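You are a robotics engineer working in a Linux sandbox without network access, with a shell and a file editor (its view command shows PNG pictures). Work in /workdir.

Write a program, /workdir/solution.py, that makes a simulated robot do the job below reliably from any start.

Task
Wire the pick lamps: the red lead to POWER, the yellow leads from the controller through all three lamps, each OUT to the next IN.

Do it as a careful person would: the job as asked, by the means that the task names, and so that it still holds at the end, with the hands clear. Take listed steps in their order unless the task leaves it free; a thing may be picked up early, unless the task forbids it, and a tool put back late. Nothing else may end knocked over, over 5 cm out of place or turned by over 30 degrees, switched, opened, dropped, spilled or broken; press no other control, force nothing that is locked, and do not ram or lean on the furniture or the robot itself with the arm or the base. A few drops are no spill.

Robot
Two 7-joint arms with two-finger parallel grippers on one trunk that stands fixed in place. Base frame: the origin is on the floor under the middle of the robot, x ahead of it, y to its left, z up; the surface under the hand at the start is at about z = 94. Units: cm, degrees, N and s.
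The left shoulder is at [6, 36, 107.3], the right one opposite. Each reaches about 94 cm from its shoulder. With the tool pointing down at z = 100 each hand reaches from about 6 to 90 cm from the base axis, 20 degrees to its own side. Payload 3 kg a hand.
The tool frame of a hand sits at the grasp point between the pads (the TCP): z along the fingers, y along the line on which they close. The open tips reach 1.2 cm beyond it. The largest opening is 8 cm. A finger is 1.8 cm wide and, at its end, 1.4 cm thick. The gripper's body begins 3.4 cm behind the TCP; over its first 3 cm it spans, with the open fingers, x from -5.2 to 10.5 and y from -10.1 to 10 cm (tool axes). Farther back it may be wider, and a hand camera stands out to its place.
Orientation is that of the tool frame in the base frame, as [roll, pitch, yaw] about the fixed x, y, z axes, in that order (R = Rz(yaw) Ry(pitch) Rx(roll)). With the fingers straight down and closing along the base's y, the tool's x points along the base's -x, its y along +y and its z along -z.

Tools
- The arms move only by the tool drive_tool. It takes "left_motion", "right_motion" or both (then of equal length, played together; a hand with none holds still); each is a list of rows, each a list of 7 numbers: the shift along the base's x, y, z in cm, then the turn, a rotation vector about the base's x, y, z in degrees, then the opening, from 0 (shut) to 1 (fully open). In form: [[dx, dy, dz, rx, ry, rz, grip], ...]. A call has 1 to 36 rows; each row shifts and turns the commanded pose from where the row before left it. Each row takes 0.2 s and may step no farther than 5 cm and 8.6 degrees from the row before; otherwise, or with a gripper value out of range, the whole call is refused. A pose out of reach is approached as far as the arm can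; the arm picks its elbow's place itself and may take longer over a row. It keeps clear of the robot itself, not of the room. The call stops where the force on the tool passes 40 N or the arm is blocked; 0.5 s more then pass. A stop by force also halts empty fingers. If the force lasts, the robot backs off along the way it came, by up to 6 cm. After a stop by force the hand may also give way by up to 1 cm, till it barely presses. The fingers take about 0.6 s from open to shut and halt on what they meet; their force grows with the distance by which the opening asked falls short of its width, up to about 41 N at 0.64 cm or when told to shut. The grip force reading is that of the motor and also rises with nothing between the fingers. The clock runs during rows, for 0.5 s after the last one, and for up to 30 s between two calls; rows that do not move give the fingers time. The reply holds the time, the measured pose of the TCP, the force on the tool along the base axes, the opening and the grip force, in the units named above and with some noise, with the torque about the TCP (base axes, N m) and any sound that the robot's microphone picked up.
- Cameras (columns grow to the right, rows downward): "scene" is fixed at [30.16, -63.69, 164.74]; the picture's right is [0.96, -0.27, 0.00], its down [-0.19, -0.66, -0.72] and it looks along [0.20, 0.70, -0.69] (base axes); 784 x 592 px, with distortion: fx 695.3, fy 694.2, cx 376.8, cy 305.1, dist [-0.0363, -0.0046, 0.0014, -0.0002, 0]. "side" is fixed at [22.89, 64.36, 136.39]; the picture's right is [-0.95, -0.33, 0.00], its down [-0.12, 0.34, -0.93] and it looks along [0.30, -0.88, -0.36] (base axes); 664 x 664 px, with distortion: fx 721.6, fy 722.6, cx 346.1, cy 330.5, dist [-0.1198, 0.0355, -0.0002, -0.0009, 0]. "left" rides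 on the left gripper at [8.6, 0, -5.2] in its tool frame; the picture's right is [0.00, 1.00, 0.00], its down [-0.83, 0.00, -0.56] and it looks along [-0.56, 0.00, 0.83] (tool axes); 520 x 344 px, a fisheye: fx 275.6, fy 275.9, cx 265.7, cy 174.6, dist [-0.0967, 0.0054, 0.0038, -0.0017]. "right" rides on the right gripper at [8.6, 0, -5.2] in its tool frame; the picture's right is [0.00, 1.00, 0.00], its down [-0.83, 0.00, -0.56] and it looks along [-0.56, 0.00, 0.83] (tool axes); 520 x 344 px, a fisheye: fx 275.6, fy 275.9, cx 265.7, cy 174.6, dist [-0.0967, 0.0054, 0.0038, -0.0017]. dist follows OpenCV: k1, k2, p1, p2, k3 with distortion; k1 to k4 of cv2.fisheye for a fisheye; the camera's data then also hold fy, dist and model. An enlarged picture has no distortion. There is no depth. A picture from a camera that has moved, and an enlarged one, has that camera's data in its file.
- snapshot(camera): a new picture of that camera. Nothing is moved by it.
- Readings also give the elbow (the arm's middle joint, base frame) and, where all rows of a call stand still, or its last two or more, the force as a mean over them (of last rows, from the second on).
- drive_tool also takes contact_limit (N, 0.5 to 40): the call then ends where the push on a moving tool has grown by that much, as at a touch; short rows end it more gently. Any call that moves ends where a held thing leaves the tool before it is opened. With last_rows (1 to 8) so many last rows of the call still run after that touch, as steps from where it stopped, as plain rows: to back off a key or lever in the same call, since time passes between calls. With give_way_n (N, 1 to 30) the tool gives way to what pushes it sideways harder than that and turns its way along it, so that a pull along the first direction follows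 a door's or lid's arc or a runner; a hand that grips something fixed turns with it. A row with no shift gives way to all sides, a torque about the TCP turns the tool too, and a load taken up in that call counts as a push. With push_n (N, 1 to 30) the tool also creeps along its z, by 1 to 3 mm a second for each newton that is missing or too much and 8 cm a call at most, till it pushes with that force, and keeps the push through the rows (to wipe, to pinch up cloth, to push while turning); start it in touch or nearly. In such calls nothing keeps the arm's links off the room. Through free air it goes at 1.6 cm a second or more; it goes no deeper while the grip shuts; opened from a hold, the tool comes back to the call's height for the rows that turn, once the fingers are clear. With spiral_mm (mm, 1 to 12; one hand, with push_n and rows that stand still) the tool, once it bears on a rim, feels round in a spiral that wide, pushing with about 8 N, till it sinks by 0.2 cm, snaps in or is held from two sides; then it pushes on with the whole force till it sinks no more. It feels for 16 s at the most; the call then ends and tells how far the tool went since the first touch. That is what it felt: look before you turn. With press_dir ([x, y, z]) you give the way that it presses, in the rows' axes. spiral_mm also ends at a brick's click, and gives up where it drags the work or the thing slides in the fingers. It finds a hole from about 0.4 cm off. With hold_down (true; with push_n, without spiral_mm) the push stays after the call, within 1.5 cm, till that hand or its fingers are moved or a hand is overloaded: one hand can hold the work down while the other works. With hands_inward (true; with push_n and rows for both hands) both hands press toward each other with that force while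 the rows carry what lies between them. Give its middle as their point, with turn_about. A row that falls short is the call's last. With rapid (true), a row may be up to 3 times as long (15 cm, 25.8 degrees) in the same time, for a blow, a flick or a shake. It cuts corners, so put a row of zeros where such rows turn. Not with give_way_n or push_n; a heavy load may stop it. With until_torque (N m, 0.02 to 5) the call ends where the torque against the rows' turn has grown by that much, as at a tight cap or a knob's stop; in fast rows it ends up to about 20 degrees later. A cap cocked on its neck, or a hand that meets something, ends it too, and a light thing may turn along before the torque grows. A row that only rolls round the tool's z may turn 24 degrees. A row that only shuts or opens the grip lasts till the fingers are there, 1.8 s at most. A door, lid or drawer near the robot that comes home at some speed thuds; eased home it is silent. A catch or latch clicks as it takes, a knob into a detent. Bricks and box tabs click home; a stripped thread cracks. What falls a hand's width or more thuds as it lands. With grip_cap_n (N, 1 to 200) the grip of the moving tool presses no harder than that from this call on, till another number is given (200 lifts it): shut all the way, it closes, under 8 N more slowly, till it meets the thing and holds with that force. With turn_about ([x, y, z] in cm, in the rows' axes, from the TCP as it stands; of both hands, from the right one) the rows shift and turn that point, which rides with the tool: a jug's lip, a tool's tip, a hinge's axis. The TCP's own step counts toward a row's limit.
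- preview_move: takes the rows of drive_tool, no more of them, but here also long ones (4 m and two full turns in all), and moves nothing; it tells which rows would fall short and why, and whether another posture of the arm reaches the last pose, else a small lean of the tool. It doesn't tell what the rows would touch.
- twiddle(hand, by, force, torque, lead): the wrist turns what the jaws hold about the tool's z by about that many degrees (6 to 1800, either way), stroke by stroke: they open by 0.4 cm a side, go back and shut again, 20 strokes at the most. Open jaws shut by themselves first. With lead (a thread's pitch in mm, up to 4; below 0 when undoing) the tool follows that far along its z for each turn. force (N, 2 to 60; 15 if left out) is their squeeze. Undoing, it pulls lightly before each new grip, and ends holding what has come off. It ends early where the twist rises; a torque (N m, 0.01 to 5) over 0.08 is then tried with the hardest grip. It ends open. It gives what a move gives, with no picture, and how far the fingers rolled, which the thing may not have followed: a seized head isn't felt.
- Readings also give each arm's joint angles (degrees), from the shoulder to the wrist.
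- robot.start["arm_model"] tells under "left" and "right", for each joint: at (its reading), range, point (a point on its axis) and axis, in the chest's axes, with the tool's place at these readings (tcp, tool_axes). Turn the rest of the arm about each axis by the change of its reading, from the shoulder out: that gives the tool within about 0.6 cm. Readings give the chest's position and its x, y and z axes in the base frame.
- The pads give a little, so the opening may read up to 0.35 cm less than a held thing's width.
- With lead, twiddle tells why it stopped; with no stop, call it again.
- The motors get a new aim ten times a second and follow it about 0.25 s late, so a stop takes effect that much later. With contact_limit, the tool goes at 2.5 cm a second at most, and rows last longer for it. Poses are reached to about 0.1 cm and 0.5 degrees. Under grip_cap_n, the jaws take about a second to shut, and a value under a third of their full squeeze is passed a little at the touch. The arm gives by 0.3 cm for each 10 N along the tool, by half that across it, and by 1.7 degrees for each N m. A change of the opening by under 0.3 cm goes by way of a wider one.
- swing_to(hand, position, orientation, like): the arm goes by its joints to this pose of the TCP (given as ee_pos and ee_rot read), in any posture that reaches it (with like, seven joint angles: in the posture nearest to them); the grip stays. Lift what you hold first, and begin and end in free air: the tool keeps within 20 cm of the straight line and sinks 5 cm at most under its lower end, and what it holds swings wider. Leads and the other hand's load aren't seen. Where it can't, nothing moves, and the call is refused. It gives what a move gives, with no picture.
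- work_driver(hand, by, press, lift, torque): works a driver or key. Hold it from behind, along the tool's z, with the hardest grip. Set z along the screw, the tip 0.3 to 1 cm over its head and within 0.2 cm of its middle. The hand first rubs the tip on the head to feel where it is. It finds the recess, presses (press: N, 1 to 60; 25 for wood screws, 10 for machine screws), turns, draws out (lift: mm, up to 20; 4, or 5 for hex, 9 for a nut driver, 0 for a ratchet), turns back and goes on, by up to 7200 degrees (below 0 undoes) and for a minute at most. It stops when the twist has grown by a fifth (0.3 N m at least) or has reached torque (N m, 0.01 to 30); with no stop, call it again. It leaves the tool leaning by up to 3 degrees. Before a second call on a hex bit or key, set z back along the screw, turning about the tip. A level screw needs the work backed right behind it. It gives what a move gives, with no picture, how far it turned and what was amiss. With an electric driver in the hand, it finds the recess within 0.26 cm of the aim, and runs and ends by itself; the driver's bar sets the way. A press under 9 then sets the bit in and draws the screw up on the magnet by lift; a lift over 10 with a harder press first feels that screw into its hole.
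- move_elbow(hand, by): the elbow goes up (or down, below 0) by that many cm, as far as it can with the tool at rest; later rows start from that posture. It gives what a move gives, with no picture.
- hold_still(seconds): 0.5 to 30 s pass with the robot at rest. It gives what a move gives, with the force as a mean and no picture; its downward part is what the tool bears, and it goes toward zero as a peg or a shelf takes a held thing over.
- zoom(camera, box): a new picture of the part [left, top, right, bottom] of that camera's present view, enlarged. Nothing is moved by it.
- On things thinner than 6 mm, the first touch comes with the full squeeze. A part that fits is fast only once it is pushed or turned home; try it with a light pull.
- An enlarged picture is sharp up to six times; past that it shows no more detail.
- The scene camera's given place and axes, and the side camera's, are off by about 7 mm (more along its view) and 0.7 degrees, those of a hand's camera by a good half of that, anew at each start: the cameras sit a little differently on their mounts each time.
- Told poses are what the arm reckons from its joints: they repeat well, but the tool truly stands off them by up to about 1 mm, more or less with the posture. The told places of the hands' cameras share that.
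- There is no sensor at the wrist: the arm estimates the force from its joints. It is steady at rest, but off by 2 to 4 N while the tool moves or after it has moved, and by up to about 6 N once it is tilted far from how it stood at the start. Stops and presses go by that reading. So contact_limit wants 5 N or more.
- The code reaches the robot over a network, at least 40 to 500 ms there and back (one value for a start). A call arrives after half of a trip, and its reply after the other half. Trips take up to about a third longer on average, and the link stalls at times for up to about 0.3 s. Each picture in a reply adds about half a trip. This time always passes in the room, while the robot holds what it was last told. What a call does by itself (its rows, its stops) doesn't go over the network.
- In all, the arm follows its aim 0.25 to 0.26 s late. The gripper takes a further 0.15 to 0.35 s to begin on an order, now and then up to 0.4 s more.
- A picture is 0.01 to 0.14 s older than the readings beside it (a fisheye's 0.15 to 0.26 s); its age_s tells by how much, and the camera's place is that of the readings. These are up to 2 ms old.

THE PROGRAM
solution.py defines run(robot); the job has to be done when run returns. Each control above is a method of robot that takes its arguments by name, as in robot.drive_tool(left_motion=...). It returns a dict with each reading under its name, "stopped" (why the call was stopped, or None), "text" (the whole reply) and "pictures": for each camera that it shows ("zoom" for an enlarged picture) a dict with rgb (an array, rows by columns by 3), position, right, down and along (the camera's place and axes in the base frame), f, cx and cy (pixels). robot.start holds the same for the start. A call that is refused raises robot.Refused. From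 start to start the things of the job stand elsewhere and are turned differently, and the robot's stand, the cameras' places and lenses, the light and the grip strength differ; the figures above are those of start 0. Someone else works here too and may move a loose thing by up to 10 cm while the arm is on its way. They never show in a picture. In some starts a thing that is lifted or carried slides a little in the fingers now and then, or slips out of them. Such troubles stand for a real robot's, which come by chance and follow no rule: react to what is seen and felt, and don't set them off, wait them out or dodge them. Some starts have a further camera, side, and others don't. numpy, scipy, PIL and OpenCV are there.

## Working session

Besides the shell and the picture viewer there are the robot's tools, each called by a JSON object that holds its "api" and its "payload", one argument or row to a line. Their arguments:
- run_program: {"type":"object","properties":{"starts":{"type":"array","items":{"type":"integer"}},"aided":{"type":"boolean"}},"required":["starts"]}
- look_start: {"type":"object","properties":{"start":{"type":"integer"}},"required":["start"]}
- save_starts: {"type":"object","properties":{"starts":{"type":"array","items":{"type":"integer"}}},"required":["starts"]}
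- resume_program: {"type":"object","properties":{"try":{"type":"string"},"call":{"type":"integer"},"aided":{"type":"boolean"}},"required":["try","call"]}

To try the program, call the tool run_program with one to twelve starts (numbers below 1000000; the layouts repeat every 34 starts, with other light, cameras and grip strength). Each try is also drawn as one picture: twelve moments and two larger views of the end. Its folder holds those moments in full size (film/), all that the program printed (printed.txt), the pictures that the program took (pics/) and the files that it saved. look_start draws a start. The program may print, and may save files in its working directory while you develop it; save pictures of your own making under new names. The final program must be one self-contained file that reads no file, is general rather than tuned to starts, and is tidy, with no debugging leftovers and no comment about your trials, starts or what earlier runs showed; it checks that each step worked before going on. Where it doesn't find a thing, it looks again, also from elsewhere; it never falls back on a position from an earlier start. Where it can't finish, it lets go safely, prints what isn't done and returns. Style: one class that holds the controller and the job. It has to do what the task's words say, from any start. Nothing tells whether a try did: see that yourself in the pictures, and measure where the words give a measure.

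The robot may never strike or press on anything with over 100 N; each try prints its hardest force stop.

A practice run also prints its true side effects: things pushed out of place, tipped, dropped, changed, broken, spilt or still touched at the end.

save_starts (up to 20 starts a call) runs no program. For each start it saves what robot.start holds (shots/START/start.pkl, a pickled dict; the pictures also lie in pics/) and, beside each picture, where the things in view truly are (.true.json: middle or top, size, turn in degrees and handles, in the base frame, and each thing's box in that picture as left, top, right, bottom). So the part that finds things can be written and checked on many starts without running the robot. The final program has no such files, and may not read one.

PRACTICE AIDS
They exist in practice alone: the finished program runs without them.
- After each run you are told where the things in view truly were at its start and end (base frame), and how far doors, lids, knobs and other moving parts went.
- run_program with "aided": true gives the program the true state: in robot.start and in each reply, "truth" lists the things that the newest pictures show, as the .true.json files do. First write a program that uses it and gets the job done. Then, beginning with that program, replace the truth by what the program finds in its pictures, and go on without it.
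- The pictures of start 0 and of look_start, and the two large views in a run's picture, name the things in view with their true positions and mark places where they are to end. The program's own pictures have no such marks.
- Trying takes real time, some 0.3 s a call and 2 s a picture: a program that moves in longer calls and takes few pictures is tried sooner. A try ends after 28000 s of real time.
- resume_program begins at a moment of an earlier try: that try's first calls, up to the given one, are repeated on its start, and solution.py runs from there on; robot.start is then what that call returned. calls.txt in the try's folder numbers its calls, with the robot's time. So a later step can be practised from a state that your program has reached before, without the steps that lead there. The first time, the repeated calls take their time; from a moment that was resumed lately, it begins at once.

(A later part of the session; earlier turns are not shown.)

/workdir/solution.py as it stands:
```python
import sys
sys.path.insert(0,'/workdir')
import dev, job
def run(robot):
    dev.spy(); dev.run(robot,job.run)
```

View /workdir/v/t3.png

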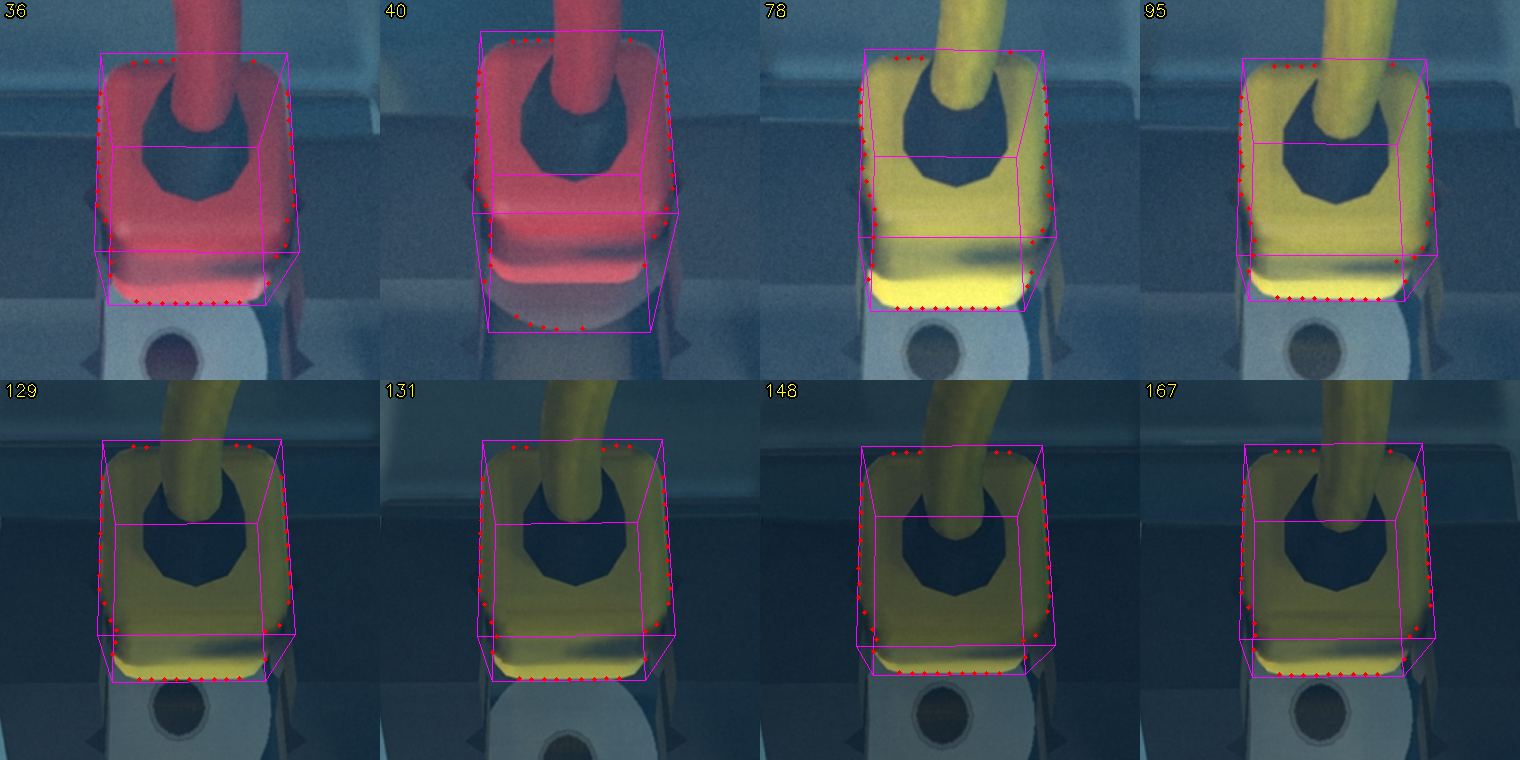

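```bash
cd /workdir && wc -l job.py dev.py solution.py && sed -n 1,420p job.py
```

```text
  949 job.py
   97 dev.py
    5 solution.py
 1051 total
"""Wire the pick lamps: battery to POWER, then controller -> lamp 1 -> lamp 2 -> lamp 3.

Lengths are in cm, angles in degrees, forces in N, places in the base frame.
A plug's frame has x toward its pin, y to its left and z up.
"""
import itertools
from types import SimpleNamespace

import cv2
import numpy as np
from scipy import ndimage
from scipy.optimize import least_squares
from scipy.spatial.transform import Rotation

BENCH = 94.0
UP = np.array([0.0, 0.0, 1.0])
SIDE = {"left": 1, "right": -1}

# The row of boxes, from the battery's end.
SOCKET_NAMES = ("controller POWER", "controller OUT", "lamp 1 IN", "lamp 1 OUT",
                "lamp 2 IN", "lamp 2 OUT", "lamp 3 IN")
SOCKET_STEPS = np.array([0.0, 6.4, 13.3, 19.7, 26.6, 33.0, 39.9])
SOCKET_HEIGHT = 3.6
BOX_HEIGHT = 10.5
RING_RADIUS = 1.2
HOLE_RADIUS = 0.32
LINKS = (("red", (0,)), ("yellow", (1, 2)), ("yellow", (3, 4)), ("yellow", (5, 6)))

# A plug: a body with rounded edges, a pin ahead of it and a boot behind it.
BODY = np.array([1.5, 0.8, 0.8])
ROUNDING = 0.22
PIN = 1.0
BOOT = 1.0
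BOOT_RADIUS = 0.46
CORE = np.array(list(itertools.product((-1, 1), repeat=3))) * (BODY - ROUNDING)
CABLE_LENGTH = 25.5
CABLE_RADIUS = 0.22

# The hold: fingers leaning toward the box, so that the hand clears both box and bench.
TILT = 25.0
HOLD_BACK = 0.65
HOLD_HIGH = 1.05
OPEN = 2.8
FINGER = 1.4
# Solid parts of the hand as (low corner, high corner) in tool axes.
HAND_BODY = ((-2.0, -10.2, -10.5), (2.0, 10.2, -3.4))
HAND_BLOCK = ((-5.2, -1.9, -8.3), (-2.9, 1.9, -4.6))
HAND_CAMERA = ((7.7, -1.3, -8.5), (10.2, 1.3, -5.1))

FULL_OPENING = 8.0
MOST_ROWS = 36
TRAVEL_HEIGHT = 120.0
HOVER = 6.5
JAWS_BOX = [195, 204, 335, 344]

# Where the hand stands to see the rings: back from the face, aside, above the bench, tilt, yaw.
RING_VIEWS = ((12, 0, 9, 0, 0), (14, -5, 9, 24, 35), (14, 5, 9, 24, -35), (7, 0, 7, 24, 0))
# Where it stands to see the leads: back from the face, aside, height.
SURVEY_PLACES = ((15, 0, 120), (11, 5, 116), (19, -5, 123), (15, -9, 117), (15, 9, 125))

TRIES_PER_LINK = 14


# ---------------------------------------------------------------- geometry

def turn(axis, angle):
    return Rotation.from_euler(axis, angle, degrees=True).as_matrix()


def tool_axes(tilt, yaw):
    """Fingers down, leaning forward by tilt, the whole turned about the vertical by yaw."""
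    return turn("z", yaw) @ turn("y", -tilt) @ np.diag([-1.0, 1.0, -1.0])


def turn_between(axes, wanted):
    return Rotation.from_matrix(wanted @ axes.T).as_rotvec(degrees=True)


def unit(vectors):
    return vectors / (np.linalg.norm(vectors, axis=-1, keepdims=True) + 1e-12)


def wrap(angle):
    return (angle + 180.0) % 360.0 - 180.0


def heading(vector):
    return float(np.degrees(np.arctan2(vector[1], vector[0])))


def grid(xs, ys, zs):
    return np.stack(np.meshgrid(xs, ys, zs, indexing="ij"), -1)


def box_distance(points, low, high):
    """Signed distance of points from an upright box, negative inside."""
    out = np.maximum(np.asarray(low) - points, points - np.asarray(high))
    return np.linalg.norm(np.maximum(out, 0), axis=-1) + np.minimum(out.max(-1), 0)


def box_edges(low, high, count=24):
    """Points along the twelve edges of a box."""
    share = np.linspace(0, 1, count)
    edges = [np.roll(np.column_stack([share, np.full(count, a), np.full(count, b)]), k, 1)
             for k in range(3) for a in (0, 1) for b in (0, 1)]
    return low + np.vstack(edges) * np.subtract(high, low)


HAND_EDGES = np.vstack([box_edges(*part) for part in (HAND_BODY, HAND_BLOCK, HAND_CAMERA)])


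def plug_distance(plug, points):
    """Signed distance of points from a plug, its pin and boot included."""
    local = (points - plug.centre) @ plug.axes
    stem = np.array([BODY[0] + PIN, 0.35, 0.35])
    return np.minimum(box_distance(local, -BODY, BODY), box_distance(local, -stem, stem))


def plug_points(plug):
    """Points all through a plug, its pin and boot included."""
    body = grid(*[np.linspace(-half, half, n) for half, n in zip(BODY, (13, 5, 5))])
    stem = grid(np.linspace(-BODY[0] - BOOT, BODY[0] + PIN, 17), (-0.3, 0.3), (0.3,))
    return plug.centre + np.vstack([body.reshape(-1, 3), stem.reshape(-1, 3)]) @ plug.axes.T


# ---------------------------------------------------------------- pictures

def make_view(picture):
    """A hand camera's picture with its grey values and how red and how yellow it is."""
    rgb = cv2.GaussianBlur(np.asarray(picture["rgb"], np.float32), (0, 0), 0.6)
    r, g, b = cv2.split(rgb)
    warm, sunny, shade = np.log((r + 15) / (g + 15)), np.log((g + 15) / (b + 15)), 1 - g / 255
    tint = {"red": warm - np.maximum(sunny, 0) + 0.15 * shade,
            "yellow": np.minimum(sunny + 0.1 * shade, 0.42 - abs(warm))}
    mask = {colour: np.clip(0.5 + (tint[colour] - 0.1) / 0.12, 0, 1) for colour in tint}
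    return SimpleNamespace(
        origin=np.array(picture["position"], float),
        axes=np.array([picture["right"], picture["down"], picture["along"]], float),
        focal=np.array([picture["f"], picture.get("fy", picture["f"])]),
        centre=np.array([picture["cx"], picture["cy"]]),
        dist=picture["dist"] if picture.get("model") == "fisheye" else None,
        grey=rgb.mean(2), mask=mask, contrast={"red": r - g, "yellow": (r + g) / 2 - b})


def remounted(view, error):
    """The view with its camera shifted and turned by a mounting error, in its own axes."""
    axes = Rotation.from_rotvec(error[3:], degrees=True).as_matrix() @ view.axes
    return SimpleNamespace(**{**vars(view), "origin": view.origin + error[:3] @ view.axes,
                              "axes": axes})


def project(view, points):
    seen = (points - view.origin) @ view.axes.T
    if view.dist is None:
        return view.centre + view.focal * seen[..., :2] / seen[..., 2:]
    radius = np.linalg.norm(seen[..., :2], axis=-1, keepdims=True) + 1e-9
    angle = np.minimum(np.arctan2(radius, seen[..., 2:]), 1.4)
    bent = angle * (1 + sum(k * angle ** (2 * n + 2) for n, k in enumerate(view.dist)))
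    return view.centre + view.focal * seen[..., :2] * bent / radius


def sample(view, image, points):
    """The image's values where the points appear; NaN outside the picture."""
    pixels = project(view, points)
    return ndimage.map_coordinates(image, [pixels[..., 1], pixels[..., 0]], order=1, cval=np.nan)


def colour_in_all(views, colour, points):
    """How surely the points have this colour in every view that shows them."""
    shown = [sample(view, view.mask[colour], points) for view in views]
    return np.nan_to_num(np.fmin.reduce(shown))


def onto_plane(view, points, place, normal):
    """The points moved along their lines of sight onto a plane."""
    sight = points - view.origin
    return view.origin + sight * (((place - view.origin) @ normal) / (sight @ normal))[..., None]


# ---------------------------------------------------------------- sockets

def make_row(x, y, z, yaw):
    """The sockets' places, and the axes that a seated plug has."""
    axes = turn("z", yaw)
    return SimpleNamespace(sockets=np.array([x, y, z]) - SOCKET_STEPS[:, None] * axes[:, 1],
                           axes=axes, inward=axes[:, 0], left=axes[:, 1], yaw=yaw)


def search_row(views):
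    """The rough place of the seven white rings, or None."""
    cell = 0.25
    xs, ys = np.arange(40, 95, cell), np.arange(-70, 70, cell)
    places = grid(xs, ys, [BENCH + SOCKET_HEIGHT])
    around = np.arange(8) * np.pi / 4
    circle = np.column_stack([0 * around, np.cos(around), np.sin(around)])
    ringness = 0
    for view in views:
        light = np.log(view.grey + 8)
        step = (sample(view, light, places + 0.65 * RING_RADIUS * circle)
                - sample(view, light, places + 1.4 * RING_RADIUS * circle))
        weakest = np.sort(np.nan_to_num(step), -1)[..., :3].mean(-1)
        ringness = ringness + ndimage.maximum_filter(np.clip(weakest, 0, 0.3), 5)
    best, row = 0.1, None
    for yaw in np.arange(-30.0, 30.5):
        shifts = np.round(SOCKET_STEPS[:, None] * turn("z", yaw)[:2, 1] / cell).astype(int)
        rings = np.stack([np.roll(ringness, tuple(shift), (0, 1)) for shift in shifts])
        score = ndimage.gaussian_filter((rings.mean(0) + rings.min(0)) / 2, 1.5)
        i, j = np.unravel_index(score.argmax(), score.shape)
        if score[i, j] > best:
            best, row = score[i, j], make_row(xs[i], ys[j], BENCH + SOCKET_HEIGHT, yaw)
    return row


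def match_socket(view, row, guess, reach, search):
    """Where on the boxes' face the middle of a socket shows, comparing out to reach."""
    cell = reach / 24
    span = np.arange(-round((reach + search) / cell), round((reach + search) / cell) + 1) * cell
    patch = sample(view, view.grey, guess + grid([0], span, span)[0] @ row.axes.T)
    if np.isnan(patch).mean() > 0.4:
        return None
    patch = np.nan_to_num(patch, nan=np.nanmedian(patch)).astype(np.float32)
    radius = np.hypot(*np.mgrid[-24:25, -24:25]) * cell
    ring = ((radius > HOLE_RADIUS) & (radius < RING_RADIUS)).astype(np.float32)
    score = cv2.matchTemplate(patch, cv2.GaussianBlur(ring, (0, 0), 1.2), cv2.TM_CCOEFF_NORMED)
    i, j = np.unravel_index(score.argmax(), score.shape)
    if score[i, j] < 0.8:
        return None
    return guess + span[i + 24] * row.left + span[j + 24] * UP


def centre_circle(view, row, middle, radius, band):
    """Centre a bright or dark disc on the boxes' face by its rim; None if it is half hidden."""
    around = np.arange(48) * np.pi / 24
    spokes = np.outer(np.cos(around), row.left) + np.outer(np.sin(around), UP)
    radii = radius + np.linspace(-band, band, 45)
    for _ in range(2):
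        grey = sample(view, view.grey, middle + spokes[:, None] * radii[:, None])
        if np.isnan(grey).any(1).sum() > 12:
            return None
        inner, outer = grey[:, :6].mean(1), grey[:, -6:].mean(1)
        contrast = abs(np.nanmedian(inner - outer))
        clean = ((abs(inner - np.nanmedian(inner)) < 0.2 * contrast)
                 & (abs(outer - np.nanmedian(outer)) < 0.2 * contrast))
        if clean.sum() < 36:
            return None
        inside = (grey[clean] - outer[clean, None]) / (inner - outer)[clean, None]
        rim = 2 * band * np.clip(inside, -0.2, 1.2).mean(1)
        terms = np.column_stack([np.cos(around), np.sin(around), np.ones(48)])[clean]
        shift = np.linalg.lstsq(terms, rim, rcond=None)[0]
        middle = middle + shift[0] * row.left + shift[1] * UP
    return middle


def ring_pixels(view, row):
    """{socket: pixel} for the rings that the view shows whole."""
    pixels = {}
    for socket, guess in enumerate(row.sockets):
        middle = match_socket(view, row, guess, 1.35 * RING_RADIUS, 1.8)
        if middle is not None:
            middle = centre_circle(view, row, middle, RING_RADIUS, 0.45)
        if middle is not None:
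            pixels[socket] = project(view, middle)
    return pixels


def adjust_row(row, sightings):
    """Fit the row and one camera's mounting error to (view, ring pixels) sightings."""
    def misses(values):
        sockets = make_row(*values[:4]).sockets
        parts = [[(values[2] - BENCH - SOCKET_HEIGHT) / 0.03], values[4:] / 0.5]
        for view, pixels in sightings:
            seen = project(remounted(view, values[4:]), sockets[list(pixels)])
            parts.append((seen - list(pixels.values())).ravel() / 0.6)
        return np.concatenate(parts)

    fit = least_squares(misses, np.r_[row.sockets[0], row.yaw, np.zeros(6)], loss="soft_l1")
    return make_row(*fit.x[:4]), fit.x[4:], float(np.median(abs(fit.fun)))


# ---------------------------------------------------------------- plugs

def make_plug(colour, centre, axes):
    return SimpleNamespace(colour=colour, centre=np.array(centre, float), axes=axes,
                           support=0.0, socket=None, mate=None, cable=None)


def flat_corners(view, frame, centre, axes):
    """The body's core corners and their roundings on a plane across the line of sight."""
    seen = (centre + CORE @ axes.T - view.origin) @ frame.axes.T
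    scale = frame.distance / seen[:, 2]
    return seen[:, :2] * scale[:, None], ROUNDING * scale


def outline_points(view, plug, reach):
    """The edge of the plug's colour, looked for within reach of its expected outline."""
    sight = unit(plug.centre - view.origin)
    across = unit(np.cross(view.axes[1], sight))
    frame = SimpleNamespace(axes=np.array([across, np.cross(sight, across), sight]),
                            distance=np.linalg.norm(plug.centre - view.origin))
    corners, rounding = flat_corners(view, frame, plug.centre, plug.axes)
    hull = cv2.convexHull(corners.astype(np.float32), returnPoints=False)[:, 0]
    starts, normals = [], []
    for a, b in zip(hull, np.roll(hull, -1)):
        side = corners[b] - corners[a]
        normal = unit(np.array([side[1], -side[0]]))
        normal *= np.sign(normal @ (corners[a] - corners.mean(0)))
        count = int(np.ceil(np.linalg.norm(side) / 0.13))
        for share in (np.arange(count) + 0.5) / max(count, 1):
            radius = rounding[a] + share * (rounding[b] - rounding[a])
            starts.append(corners[a] + share * side + radius * normal)
            normals.append(normal)
    starts, normals = np.array(starts), np.array(normals)

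    pixel = frame.distance / view.focal[0]
    gap = max(1.6 * pixel, 0.03)
    offsets = np.arange(-reach, reach + 1e-6, gap / 5)
    flat = starts[:, None] + normals[:, None] * offsets[:, None]

    def along(image, shift):
        return sample(view, image, plug.centre + (flat + shift * normals[:, None]) @ frame.axes[:2])

    def change(image):
        return along(image, -gap / 2) - along(image, gap / 2)

    mask = view.mask[plug.colour]
    fall = change(view.contrast[plug.colour]) + 0.5 * abs(change(view.grey))
    shown = ~np.isnan(fall).any(1)
    fall = np.nan_to_num(fall * (along(mask, -1.3 * gap) > 0.5) * (along(mask, 1.3 * gap) < 0.7))
    steepest = fall.argmax(1)
    lines = np.arange(len(starts))
    found = shown & (fall[lines, steepest] > 12) & (abs(offsets[steepest]) < 0.95 * reach)
    return SimpleNamespace(view=view, frame=frame, points=flat[lines, steepest][found],
                           shown=int(shown.sum()), slack=max(0.5 * pixel, 0.02))


def outline_misses(edge, centre, axes):
    """How far outside the body's outline each edge point lies."""
    corners, rounding = flat_corners(edge.view, edge.frame, centre, axes)
    sides = (corners[:, None] - corners[None])[~np.eye(8, dtype=bool)]
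    around = np.arange(24) * np.pi / 12
    normals = np.vstack([unit(sides[:, ::-1] * [1, -1]),
                         np.column_stack([np.cos(around), np.sin(around)])])
    extent = (normals @ corners.T + rounding).max(1)
    return (edge.points @ normals.T - extent).max(1)


def fit_plug(views, guess, spread, reaches=(0.6, 0.35, 0.25)):
    """The plug's pose that best explains its outline in all the views.

    spread says how far it may lie from the guess: three shifts, then three turns, in its
    own axes. The result's support is the share of its outline that was really seen.
    """
    def pose(values):
        return (guess.centre + guess.axes @ values[:3],
                guess.axes @ Rotation.from_rotvec(values[3:], degrees=True).as_matrix())

    def misses(values):
        centre, axes = pose(values)
        scaled = np.concatenate([outline_misses(e, centre, axes) / e.slack for e in edges])
        softened = np.sign(scaled) * soft * np.sqrt(np.log1p((scaled / soft) ** 2))
        sunk = np.maximum(BENCH + ROUNDING - centre[2] - CORE @ axes[2], 0)
        return np.r_[0.4 * softened, values / spread, sunk / 0.08]

    values = np.zeros(6)
    plug = make_plug(guess.colour, guess.centre, guess.axes)
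    for reach in reaches:
        edges = [outline_points(view, plug, reach) for view in views]
        if sum(len(edge.points) for edge in edges) < 12:
            return plug
        soft = max(1.0, (reach - 0.2) / 2 / edges[0].slack)
        values = least_squares(misses, values, x_scale=spread, max_nfev=15).x
        plug = make_plug(guess.colour, *pose(values))
    good = sum((abs(outline_misses(e, plug.centre, plug.axes)) < 2.5 * e.slack).sum() for e in edges)
    inside = grid(np.linspace(-1.1, 1.1, 7), (-0.45, 0.45), (0.3,)) @ plug.axes.T + plug.centre
    if colour_in_all(views, plug.colour, inside).mean() > 0.7:
        plug.support = float(good / max(sum(edge.shown for edge in edges), 1))
    return plug


def seated_plugs(views, row):
    """The plugs that stick in sockets, with how far each stands out from the face."""
    plugs = []
    for (socket, place), colour in itertools.product(enumerate(row.sockets), ("red", "yellow")):
        guess = make_plug(colour, place - (BODY[0] + 0.2) * row.inward, row.axes)
        if colour_in_all(views, colour, guess.centre + 0.5 * CORE @ row.axes.T).mean() < 0.6:
            continue
        plug = fit_plug(views, guess, (1.0, 0.15, 0.04, 2.0, 2.0, 3.0))
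        plug.gap = float((place - plug.centre) @ row.inward - BODY[0])
        if plug.support > 0.45 and plug.gap < PIN:
            plug.socket = socket
            plugs.append(plug)
    return plugs


def loose_plugs(views, row, colour, known):
    """The plugs of one colour that lie before the row; which end is the pin is still open."""
    cell = 0.2
    middle = np.mean([view.origin for view in views], axis=0)
    xs = np.arange(middle[0] - 16, row.sockets[:, 0].max(), cell)
    ys = np.arange(middle[1] - 32, middle[1] + 32, cell)
    heights, yaws = BENCH + BODY[2] + np.array([0.0, 0.7, 1.4, 2.1]), np.arange(-90, 90, 10)
    layers = colour_in_all(views, colour, grid(xs, ys, heights)).astype(np.float32)
    window = grid(*2 * [np.arange(-12, 13) * cell], [0])[:, :, 0]
    scores = []
    for yaw in yaws:
        depth = box_distance((window @ turn("z", yaw))[..., :2], -BODY[:2], BODY[:2])
        body, border = depth < -0.1, (depth > 0.25) & (depth < 0.65)
        kernel = body / body.sum() - 0.4 * border / border.sum()
        scores.append(cv2.filter2D(layers, -1, kernel.astype(np.float32)))
    scores = np.stack(scores, -1) - 0.08 * (heights - heights[0])[:, None]
    best = scores.max((2, 3))
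    peaks = np.argwhere((best == ndimage.maximum_filter(best, 7)) & (best > 0.62))
    fits = []
    for i, j in sorted(peaks, key=lambda peak: -best[tuple(peak)])[:14]:
        level, way = np.unravel_index(scores[i, j].argmax(), scores.shape[2:])
        guess = make_plug(colour, (xs[i], ys[j], heights[level]), turn("z", yaws[way]))
        if all(plug_distance(other, guess.centre) > 0 for other in known):
            fits.append(fit_plug(views, guess, (1.0, 1.0, 0.3, 4.0, 4.0, 20.0)))
    plugs = []
    for plug in sorted(fits, key=lambda fit: -fit.support):
```

```bash
cd /workdir && sed -n 420,900p job.py
```

```text
    for plug in sorted(fits, key=lambda fit: -fit.support):
        core = plug.centre + 0.7 * CORE @ plug.axes.T
        if plug.support > 0.45 and all(plug_distance(o, core).min() > 0 for o in known + plugs):
            plugs.append(plug)
    return plugs


def fit_held_plug(view, expected):
    """The plug between the jaws, seen from behind, wherever it has slid; None if not found."""
    around = np.radians(np.arange(-10, 191, 20))
    arc = np.column_stack([0 * around, np.cos(around), np.sin(around)])

    def boot_shows(plug):
        rear = plug.centre - BODY[0] * plug.axes[:, 0]
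        inner, outer = (colour_in_all([view], plug.colour, rear + radius * arc @ plug.axes.T).mean()
                        for radius in (BOOT_RADIUS - 0.08, BOOT_RADIUS + 0.1))
        return outer - inner

    best, best_score = None, 0.0
    for pitch, rise in itertools.product((0, -9, 9, -20, 20), (0, -0.4, 0.3, -0.8)):
        guess = make_plug(expected.colour, expected.centre + rise * expected.axes[:, 2],
                          expected.axes @ turn("y", pitch))
        plug = fit_plug([view], guess, (0.8, 0.3, 0.8, 1.0, 20.0, 1.5), (0.4, 0.25, 0.12))
        plug.boot = boot_shows(plug)
        if plug.support > 0.4 and plug.boot > 0.5 and plug.support + plug.boot > best_score + 0.05:
            best, best_score = plug, plug.support + plug.boot
    return best


# ---------------------------------------------------------------- cables

def cable_ends(plug):
    """The ends of a plug at which its cable may be."""
    return (-1, 1) if plug.socket is None else (-1,)


def cable_end(view, plug, end):
    """Where and which way a cable would leave that end (+1 or -1), as seen on the bench."""
    points = plug.centre + np.outer([BODY[0] + BOOT + 0.2, 4.0], end * plug.axes[:, 0])
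    near, far = onto_plane(view, points, (BENCH + CABLE_RADIUS) * UP, UP)
    return near, heading(far - near)


def follow_cable(view, colour, start, way, length):
    """Smooth paths along the colour. Yields for each half centimetre the cheapest ones:
    (length so far, costs, headings, paths)."""
    stride = 0.5
    bends = np.array([0, 4, -4, 9, -9, 16, -16, 25, -25, 36, -36], float)
    width = 0.13 * view.focal[0] / (view.origin[2] - BENCH)
    ridge = np.clip(cv2.GaussianBlur(view.mask[colour], (0, 0), width) / 0.6, 0, 1)
    ridge = np.maximum(ridge, 0.4 * (view.grey > 235))
    aside = turn("z", way)[:, 1]
    shifts, swings = grid((-0.2, 0, 0.2), (-10, 0, 10), [0]).reshape(-1, 3).T[:2]
    paths = (start + shifts[:, None] * aside)[:, None]
    ways, costs = way + swings, swings ** 2 / 300 + shifts ** 2 * 5
    for step in range(1, int(length / stride) + 1):
        parent = np.repeat(np.arange(len(ways)), len(bends))
        bend = np.tile(bends, len(ways))
        ways = ways[parent] + bend
        ahead = np.column_stack([np.cos(np.radians(ways)), np.sin(np.radians(ways)), 0 * ways])
        places = paths[parent, -1] + stride * ahead
        missing = 1 - np.nan_to_num(sample(view, ridge, places), nan=0.6)
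        costs = costs[parent] + 1.5 * missing + bend ** 2 / 700
        order = np.argsort(costs)
        cells = np.round(np.column_stack([places[:, :2] / 0.25, ways / 10]))[order] @ [1e6, 1e3, 1]
        keep = order[np.sort(np.unique(cells, return_index=True)[1])][:700]
        paths = np.concatenate([paths[parent[keep]], places[keep, None]], axis=1)
        ways, costs = ways[keep], costs[keep]
        yield step * stride, costs, ways, paths


def cable_routes(view, plugs):
    """{(plug, end, other plug, its end): (cost, path)} for cables that could join two plugs."""
    ends = {(i, end): cable_end(view, plug, end)
            for i, plug in enumerate(plugs) for end in cable_ends(plug)}
    routes = {}
    for source, (start, way) in ends.items():
        for length, costs, ways, paths in follow_cable(view, "yellow", start, way, 1.25 * CABLE_LENGTH):
            if costs[0] > 20:
                break
            if length < 0.75 * CABLE_LENGTH:
                continue
            for target, (goal, goal_way) in ends.items():
                total = (costs + (np.linalg.norm(paths[:, -1] - goal, axis=1) / 0.35) ** 2
                         + (wrap(ways - goal_way + 180) / 20) ** 2
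                         + ((length - CABLE_LENGTH) / 1.5) ** 2)
                best = total.argmin()
                if target[0] != source[0] and total[best] < routes.get(source + target, (30,))[0]:
                    routes[source + target] = (float(total[best]), paths[best])
    return routes


def cable_in_space(view, path, first, last=None):
    """A cable that was traced as if on the bench, with its ends raised to their plugs."""
    floor = BENCH + CABLE_RADIUS
    lengths = np.r_[0, np.cumsum(np.linalg.norm(np.diff(path, axis=0), axis=1))]
    heights = np.full(len(path), floor)
    for plug, run in ((first, lengths), (last, lengths[-1] - lengths)):
        if plug is not None:
            rise = plug.centre[2] - floor
            heights += rise * (1 + np.cos(np.pi * np.minimum(run / (4 + 2 * rise), 1))) / 2
    return onto_plane(view, path, heights[:, None] * UP, UP)


def point_pin_away(plug, cable_at):
    if cable_at > 0:
        plug.axes = plug.axes @ turn("z", 180)


def orient_alone(views, plug):
    """Turn a plug's frame so that its pin is at the end from which no cable leads."""
    trails = []
    for view, end in itertools.product(views, cable_ends(plug)):
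        *_, (_, costs, _, paths) = follow_cable(view, plug.colour, *cable_end(view, plug, end), 12)
        trails.append((costs[0], end, cable_in_space(view, paths[0], plug)))
    _, end, plug.cable = min(trails, key=lambda trail: trail[0])
    point_pin_away(plug, end)


def pair_plugs(views, plugs):
    """Give each yellow plug its mate and its cable, by the cheapest set of cables."""
    routes = {}
    for view in views:
        for key, (cost, path) in cable_routes(view, plugs).items():
            path = cable_in_space(view, path, plugs[key[0]], plugs[key[2]])
            for name, way in ((key, path), (key[2:] + key[:2], path[::-1])):
                routes.setdefault(name, []).append((cost, way))
    prices = {key: np.dot((sorted(cost for cost, _ in found) + [30])[:2], (0.75, 0.25))
              for key, found in routes.items()}

    def cheapest(left):
        if not left:
            return 0.0, []
        cost, keys = cheapest(left[1:])
        options = [(cost + 11, keys)]
        for key, price in prices.items():
            if key[0] == left[0] and key[2] in left[1:]:
                cost, keys = cheapest([i for i in left[1:] if i != key[2]])
                options.append((cost + price, keys + [key]))
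        return min(options)

    for key in cheapest(list(range(len(plugs))))[1]:
        one, other = plugs[key[0]], plugs[key[2]]
        path = min(routes[key], key=lambda route: route[0])[1]
        one.mate, one.cable, other.mate, other.cable = other, path, one, path[::-1]
        one.price = other.price = prices[key]
        point_pin_away(one, key[1])
        point_pin_away(other, key[3])


def find_plugs(views, row):
    """All the plugs in the views, seated or loose, with their cables."""
    plugs = seated_plugs(views, row)
    for colour in ("red", "yellow"):
        plugs += loose_plugs(views, row, colour, plugs)
    pair_plugs(views, [plug for plug in plugs if plug.colour == "yellow"])
    for plug in plugs:
        if plug.mate is None:
            orient_alone(views, plug)
    return plugs


def curl(cable):
    """How far a cable turns to the left along its way."""
    steps = np.diff(cable, axis=0)
    return wrap(np.diff(np.degrees(np.arctan2(steps[:, 1], steps[:, 0])))).sum()


# ---------------------------------------------------------------- grasps

def finger_points(opening):
    """Points through both fingers, in tool axes."""
    tip = grid(np.linspace(-0.9, 0.9, 5), np.linspace(0, FINGER, 5), (1.2, 0.6, 0.0, -0.6))
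    root = grid((-1.0, 0.0, 1.0), np.linspace(0, 2.6, 5), (-1.5, -2.4, -3.3))
    one = np.vstack([tip.reshape(-1, 3), root.reshape(-1, 3)]) + [0, opening / 2, 0]
    return np.vstack([one, one * [1, -1, 1]])


def room_at_boxes(row, position, axes, opening):
    """How far the hand stays from the face and the top of the boxes."""
    points = position + np.vstack([HAND_EDGES, finger_points(opening)]) @ axes.T
    before = (row.sockets[0] - points) @ row.inward
    above = points[:, 2] - BENCH - BOX_HEIGHT
    return float(np.where((before > 0) & (above > 0), np.hypot(before, above),
                          np.maximum(before, above)).min())


def plan_grasp(plug, others, row):
    """The hold on a plug that keeps the hand clearest of the boxes, other plugs and cables."""
    pitch = np.degrees(np.arcsin(plug.axes[2, 0]))
    way = heading(plug.axes[:, 0])
    along = turn("z", way)[:, 0]
    cables = np.vstack([plug.cable[6:]] + [other.cable for other in others if other is not plug.mate])
    others = [other for other in others if np.linalg.norm(other.centre - plug.centre) < 16]
    options = []
    for swing, back, high in itertools.product((0, -8, 8, -16, 16, -25, 25), (0, -0.3, 0.35), (0, 0.2)):
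        axes = tool_axes(TILT + np.clip(pitch, -8, 8), way + swing)
        middle = plug.centre - (HOLD_BACK + back) * along + (HOLD_HIGH + high) * UP
        cost = (swing / 14) ** 2 + (back / 0.35) ** 2 + 4 * high + (max(abs(way + swing) - 45, 0) / 20) ** 2
        cost += 60 * max(0.6 - room_at_boxes(row, middle, axes, OPEN), 0)
        hand = middle + HAND_EDGES @ axes.T
        cost += sum(20 * max(0.3 - plug_distance(other, hand).min(), 0) for other in others)
        for opening, aside in itertools.product((OPEN, 2.2, 3.4, 4.2), (0, -0.2, 0.2, -0.45, 0.45)):
            position = middle + aside * axes[:, 1]
            fingers = position + finger_points(opening) @ axes.T
            swept = fingers + np.arange(4)[:, None, None] * UP
            total = cost + 0.5 * abs(opening - OPEN) + (aside / 0.4) ** 2
            total += 25 * max(0.35 - plug_distance(plug, fingers).min(), 0) ** 1.5 / 0.35 ** 0.5
            total += sum(20 * max(0.2 - plug_distance(other, swept).min(), 0) for other in others)
            reach = np.array([0.9, opening / 2 + FINGER, 1.2])
            sunk = box_distance((cables - position) @ axes, -reach - [0, 0, 2.2], reach)
            total += min(2 * np.maximum(CABLE_RADIUS + 0.1 - sunk, 0).sum(), 6)
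            options.append(SimpleNamespace(cost=total, position=position, axes=axes, opening=opening,
                                           ahead=HOLD_BACK + back, below=HOLD_HIGH + high,
                                           tilt=TILT + np.clip(pitch, -8, 8) - pitch))
    return min(options, key=lambda option: option.cost)


# ---------------------------------------------------------------- the robot

class LampWiring:
    """Drives the arms, one at a time, and does the job."""

    def __init__(self, robot):
        self.robot = robot
        self.reading = robot.start
        self.opening = dict.fromkeys(SIDE, FULL_OPENING)
        self.calibration = {}
        self.hand = None
        self.row = None
        self.mount = np.zeros(6)
        self.held = None
        self.handled = 0

    # ---- controller

    def sensed(self, name):
        return np.array(self.reading[f"{self.hand}_{name}"], float)

    def pose(self):
        axes = Rotation.from_euler("xyz", self.sensed("ee_rot"), degrees=True).as_matrix()
        return self.sensed("ee_pos"), axes

    def drive(self, shift=(0, 0, 0), spin=(0, 0, 0), step=4.0, rest=0, **options):
        """Shift and turn the working hand in even rows. False if the call was stopped."""
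        count = int(np.ceil(max(1, np.linalg.norm(shift) / step, np.linalg.norm(spin) / 7.5)))
        count = min(count, MOST_ROWS - rest)
        grip = self.opening[self.hand] / FULL_OPENING
        row = (np.r_[shift, spin] / count).tolist() + [grip]
        rows = [row] * count + [[0.0] * 6 + [grip]] * rest
        self.reading = self.robot.drive_tool(**{f"{self.hand}_motion": rows}, **options)
        return self.reading["stopped"] is None

    def move(self, position, axes, **options):
        """Go straight to a pose. False if the hand was stopped or did not get there."""
        here, facing = self.pose()
        free = self.drive(position - here, turn_between(facing, axes), **options)
        here, facing = self.pose()
        return (free and np.linalg.norm(position - here) < 0.6
                and np.linalg.norm(turn_between(facing, axes)) < 3)

    def set_jaws(self, opening):
        self.opening[self.hand] = opening
        self.drive(rest=1)

    def look(self, box=None):
        """A new view of the working hand's camera, or of a part of its picture."""
        if box is None:
            picture = self.robot.snapshot(camera=self.hand)["pictures"][self.hand]
        else:
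            picture = self.robot.zoom(camera=self.hand, box=box)["pictures"]["zoom"]
        return remounted(make_view(picture), self.mount)

    def park(self):
        """Take the working hand up and away to its own side."""
        here, facing = self.pose()
        if here[2] < TRAVEL_HEIGHT - 8:
            self.move(np.r_[here[:2], TRAVEL_HEIGHT - 6], facing)
        self.move(np.array([38.0, 42.0 * SIDE[self.hand], TRAVEL_HEIGHT + 4]), tool_axes(0, 0))

    def before_row(self, back, y, z):
        """The place that far in front of the boxes' face."""
        row = self.row
        face = row.sockets[0] + row.left * (y - row.sockets[0][1]) / row.left[1]
        return np.r_[(face - back * row.inward)[:2], z]

    # ---- finding things

    def find_row(self):
        """Find the sockets roughly, from the start's pictures or else from other places."""
        self.row = search_row([make_view(self.robot.start["pictures"][hand]) for hand in SIDE])
        for self.hand in SIDE:
            self.park()
        for x, y, tilt in ((44, 10, 10), (50, 0, 10), (38, 0, 0), (50, 20, 20)):
            if self.row is not None:
                break
            views = []
            for self.hand in SIDE:
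                self.move(np.array([x, y * SIDE[self.hand], TRAVEL_HEIGHT]), tool_axes(tilt, 0), rest=2)
                views.append(self.look())
                self.park()
            self.row = search_row(views)
        return self.row is not None

    def calibrate(self):
        """Measure the row, and how this hand's camera is mounted, by the sockets' rings."""
        self.mount = np.zeros(6)
        sightings = []
        for aside in (8, 2, 14):
            middle = self.row.sockets[3][1] + aside * SIDE[self.hand]
            self.move(self.before_row(16, middle, TRAVEL_HEIGHT - 6), tool_axes(0, self.row.yaw))
            for back, y, z, tilt, yaw in RING_VIEWS:
                self.move(self.before_row(back, middle + y, BENCH + z),
                          tool_axes(tilt, self.row.yaw + yaw), rest=2)
                view = self.look()
                pixels = ring_pixels(view, self.row)
                if pixels:
                    sightings.append((view, pixels))
            self.move(self.before_row(16, middle, TRAVEL_HEIGHT - 6), tool_axes(0, self.row.yaw))
            if sum(len(pixels) >= 2 for _, pixels in sightings) >= len(RING_VIEWS):
                row, mount, miss = adjust_row(self.row, sightings)
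                if miss < 1.5:
                    self.calibration[self.hand] = row, mount
                    return

    def use(self, hand):
        """Make this the working hand, with the other one out of its way."""
        if hand != self.hand:
            self.park()
            self.hand = hand
        if hand not in self.calibration:
            self.calibrate()
        if hand in self.calibration:
            self.row, self.mount = self.calibration[hand]
        return hand in self.calibration

    def survey(self, y, attempt=0):
        """The plugs and cables around y, from two views that differ with each attempt."""
        back, aside, height = SURVEY_PLACES[attempt % len(SURVEY_PLACES)]
        side = SIDE[self.hand]
        inner = side * max(side * y - 8, -1) + aside
        here = self.pose()[0]
        views = []
        for place in sorted((inner, inner + 16 * side), key=lambda place: abs(place - here[1])):
            self.move(self.before_row(back, place, height), tool_axes(-14, self.row.yaw), rest=2)
            views.append(self.look())
        return views

    # ---- handling one plug

    def holding(self):
        return abs(self.sensed("opening") - 2 * BODY[1]) < 0.3

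    def held_plug(self):
        """The held plug in the base frame."""
        position, axes = self.pose()
        return make_plug(self.held.colour, position + axes @ self.held.centre, axes @ self.held.axes)

    def pose_for(self, centre, plug_axes):
        """The hand's pose that gives the held plug this pose."""
        axes = plug_axes @ self.held.axes.T
        return centre - axes @ self.held.centre, axes

    def carry(self, centre, **options):
        """Bring the held plug there, its pin square to the boxes."""
        return self.move(*self.pose_for(centre, self.row.axes), **options) and self.holding()

    def look_at_held(self):
        """Measure how the plug sits in the jaws. Gives the view, or None if it is not seen."""
        view = self.look(JAWS_BOX)
        plug = fit_held_plug(view, self.held_plug())
        if plug is None:
            return None
        position, axes = self.pose()
        self.held = make_plug(plug.colour, (plug.centre - position) @ axes, axes.T @ plug.axes)
        return view

    def let_go(self, opening=OPEN):
        """Open the jaws and draw the hand up off the plug."""
        self.set_jaws(opening)
        self.held = None
        self.drive(7 * UP - 0.7 * self.row.inward, step=2.5)

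    def put_down(self):
        """Lay the held plug on the bench, a little way out from the boxes."""
        if self.holding():
            y = self.held_plug().centre[1]
            self.carry(self.before_row(9, y, BENCH + BODY[2] + 2), step=2.0)
            self.carry(self.before_row(9, y, BENCH + BODY[2] + 0.1), step=0.5, contact_limit=7)
        self.let_go()

    def take(self, plug, others):
        """Close the jaws on a plug, after a last look at it from just above."""
        grasp = plan_grasp(plug, others, self.row)
        self.opening[self.hand] = grasp.opening
        if not self.move(grasp.position + HOVER * UP, grasp.axes, rest=2):
            return self.failed("the hand could not get above the plug")
        seen = fit_plug([self.look()], plug, (0.6, 0.6, 0.08, 3.0, 3.0, 8.0))
        if seen.support < 0.45:
            return self.failed("the plug is no longer where it was seen")
        plug.centre, plug.axes, plug.support = seen.centre, seen.axes, seen.support
        grasp = plan_grasp(plug, others, self.row)
        self.opening[self.hand] = grasp.opening
        self.move(grasp.position + 2.5 * UP, grasp.axes, step=2.0)
        self.move(grasp.position, grasp.axes, step=0.5, contact_limit=8)
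        if abs(self.sensed("ee_pos")[2] - grasp.position[2]) > 0.35:
            self.let_go(grasp.opening)
            return self.failed("the fingers came down on something")
        self.set_jaws(0.0)
        if not self.holding():
            self.let_go(grasp.opening)
            return self.failed("the jaws did not close on a plug")
        level = tool_axes(grasp.tilt, 0).T
        self.held = make_plug(plug.colour, level @ [grasp.ahead, 0, -grasp.below], level)
        return True

    def find_hole(self, socket):
        """Hold the plug low before the socket, and see both in one picture. Gives the hole."""
        row = self.row
        for low, back in ((1.05, 2.2), (1.3, 3.0), (1.3, 4.5)):
            stance = row.sockets[socket] - (BODY[0] + PIN + back) * row.inward - low * UP
            if not self.carry(stance, step=1.5, rest=2):
                return None
            view = self.look_at_held()
            if view is None:
                continue
            hole = match_socket(view, row, row.sockets[socket], 1.5 * HOLE_RADIUS, 0.5)
            if hole is not None:
                hole = centre_circle(view, row, hole, HOLE_RADIUS, 0.13)
            if hole is not None and np.linalg.norm(turn_between(self.held_plug().axes, row.axes)) < 5:
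                return hole
        return None

    def push_home(self, home):
        """Push the plug in until it goes no further. True if it is then seen to be home."""
        inward = self.row.inward
        short = (home - self.held_plug().centre) @ inward
        self.drive((short + 0.8) * inward, step=0.15, contact_limit=16)
        for force in (22, 28):
            before = (home - self.held_plug().centre) @ inward
            if before > 0.7 * PIN:
                return False
            self.drive(1.0 * inward, step=0.15, contact_limit=force)
            if before - (home - self.held_plug().centre) @ inward < 0.12:
                break
        if not self.holding() or self.look_at_held() is None:
            return False
        return np.linalg.norm(home - self.held_plug().centre) < 0.35

    def plug_in(self, socket):
        """Carry the held plug to a socket, seat it there and let go."""
        row = self.row
        high = row.sockets[socket][2] + 2
        before = row.sockets[socket] - (BODY[0] + PIN + 2.2) * row.inward
        if self.drive((high - self.held_plug().centre[2]) * UP, step=1.5):
            self.carry(np.r_[before[:2], high], step=2.5)
        for _ in range(4):
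            if not self.holding():
                self.let_go()
                return self.failed("the plug slipped out of the fingers")
            hole = self.find_hole(socket)
            if hole is None:
                break
            home = hole - BODY[0] * row.inward
            if room_at_boxes(row, *self.pose_for(home, row.axes), 2 * BODY[1]) < 0.1:
                break
            if self.carry(home - (PIN + 0.5) * row.inward, step=0.7) and self.push_home(home):
                self.let_go()
                return True
            self.failed("the plug did not go home")
            self.drive(-2.0 * row.inward, step=0.7)
        self.put_down()
        return self.failed("the plug could not be aimed as it was held")

    # ---- the job

    @staticmethod
    def failed(reason):
        print(f"Trying again: {reason}.")
        return False
```

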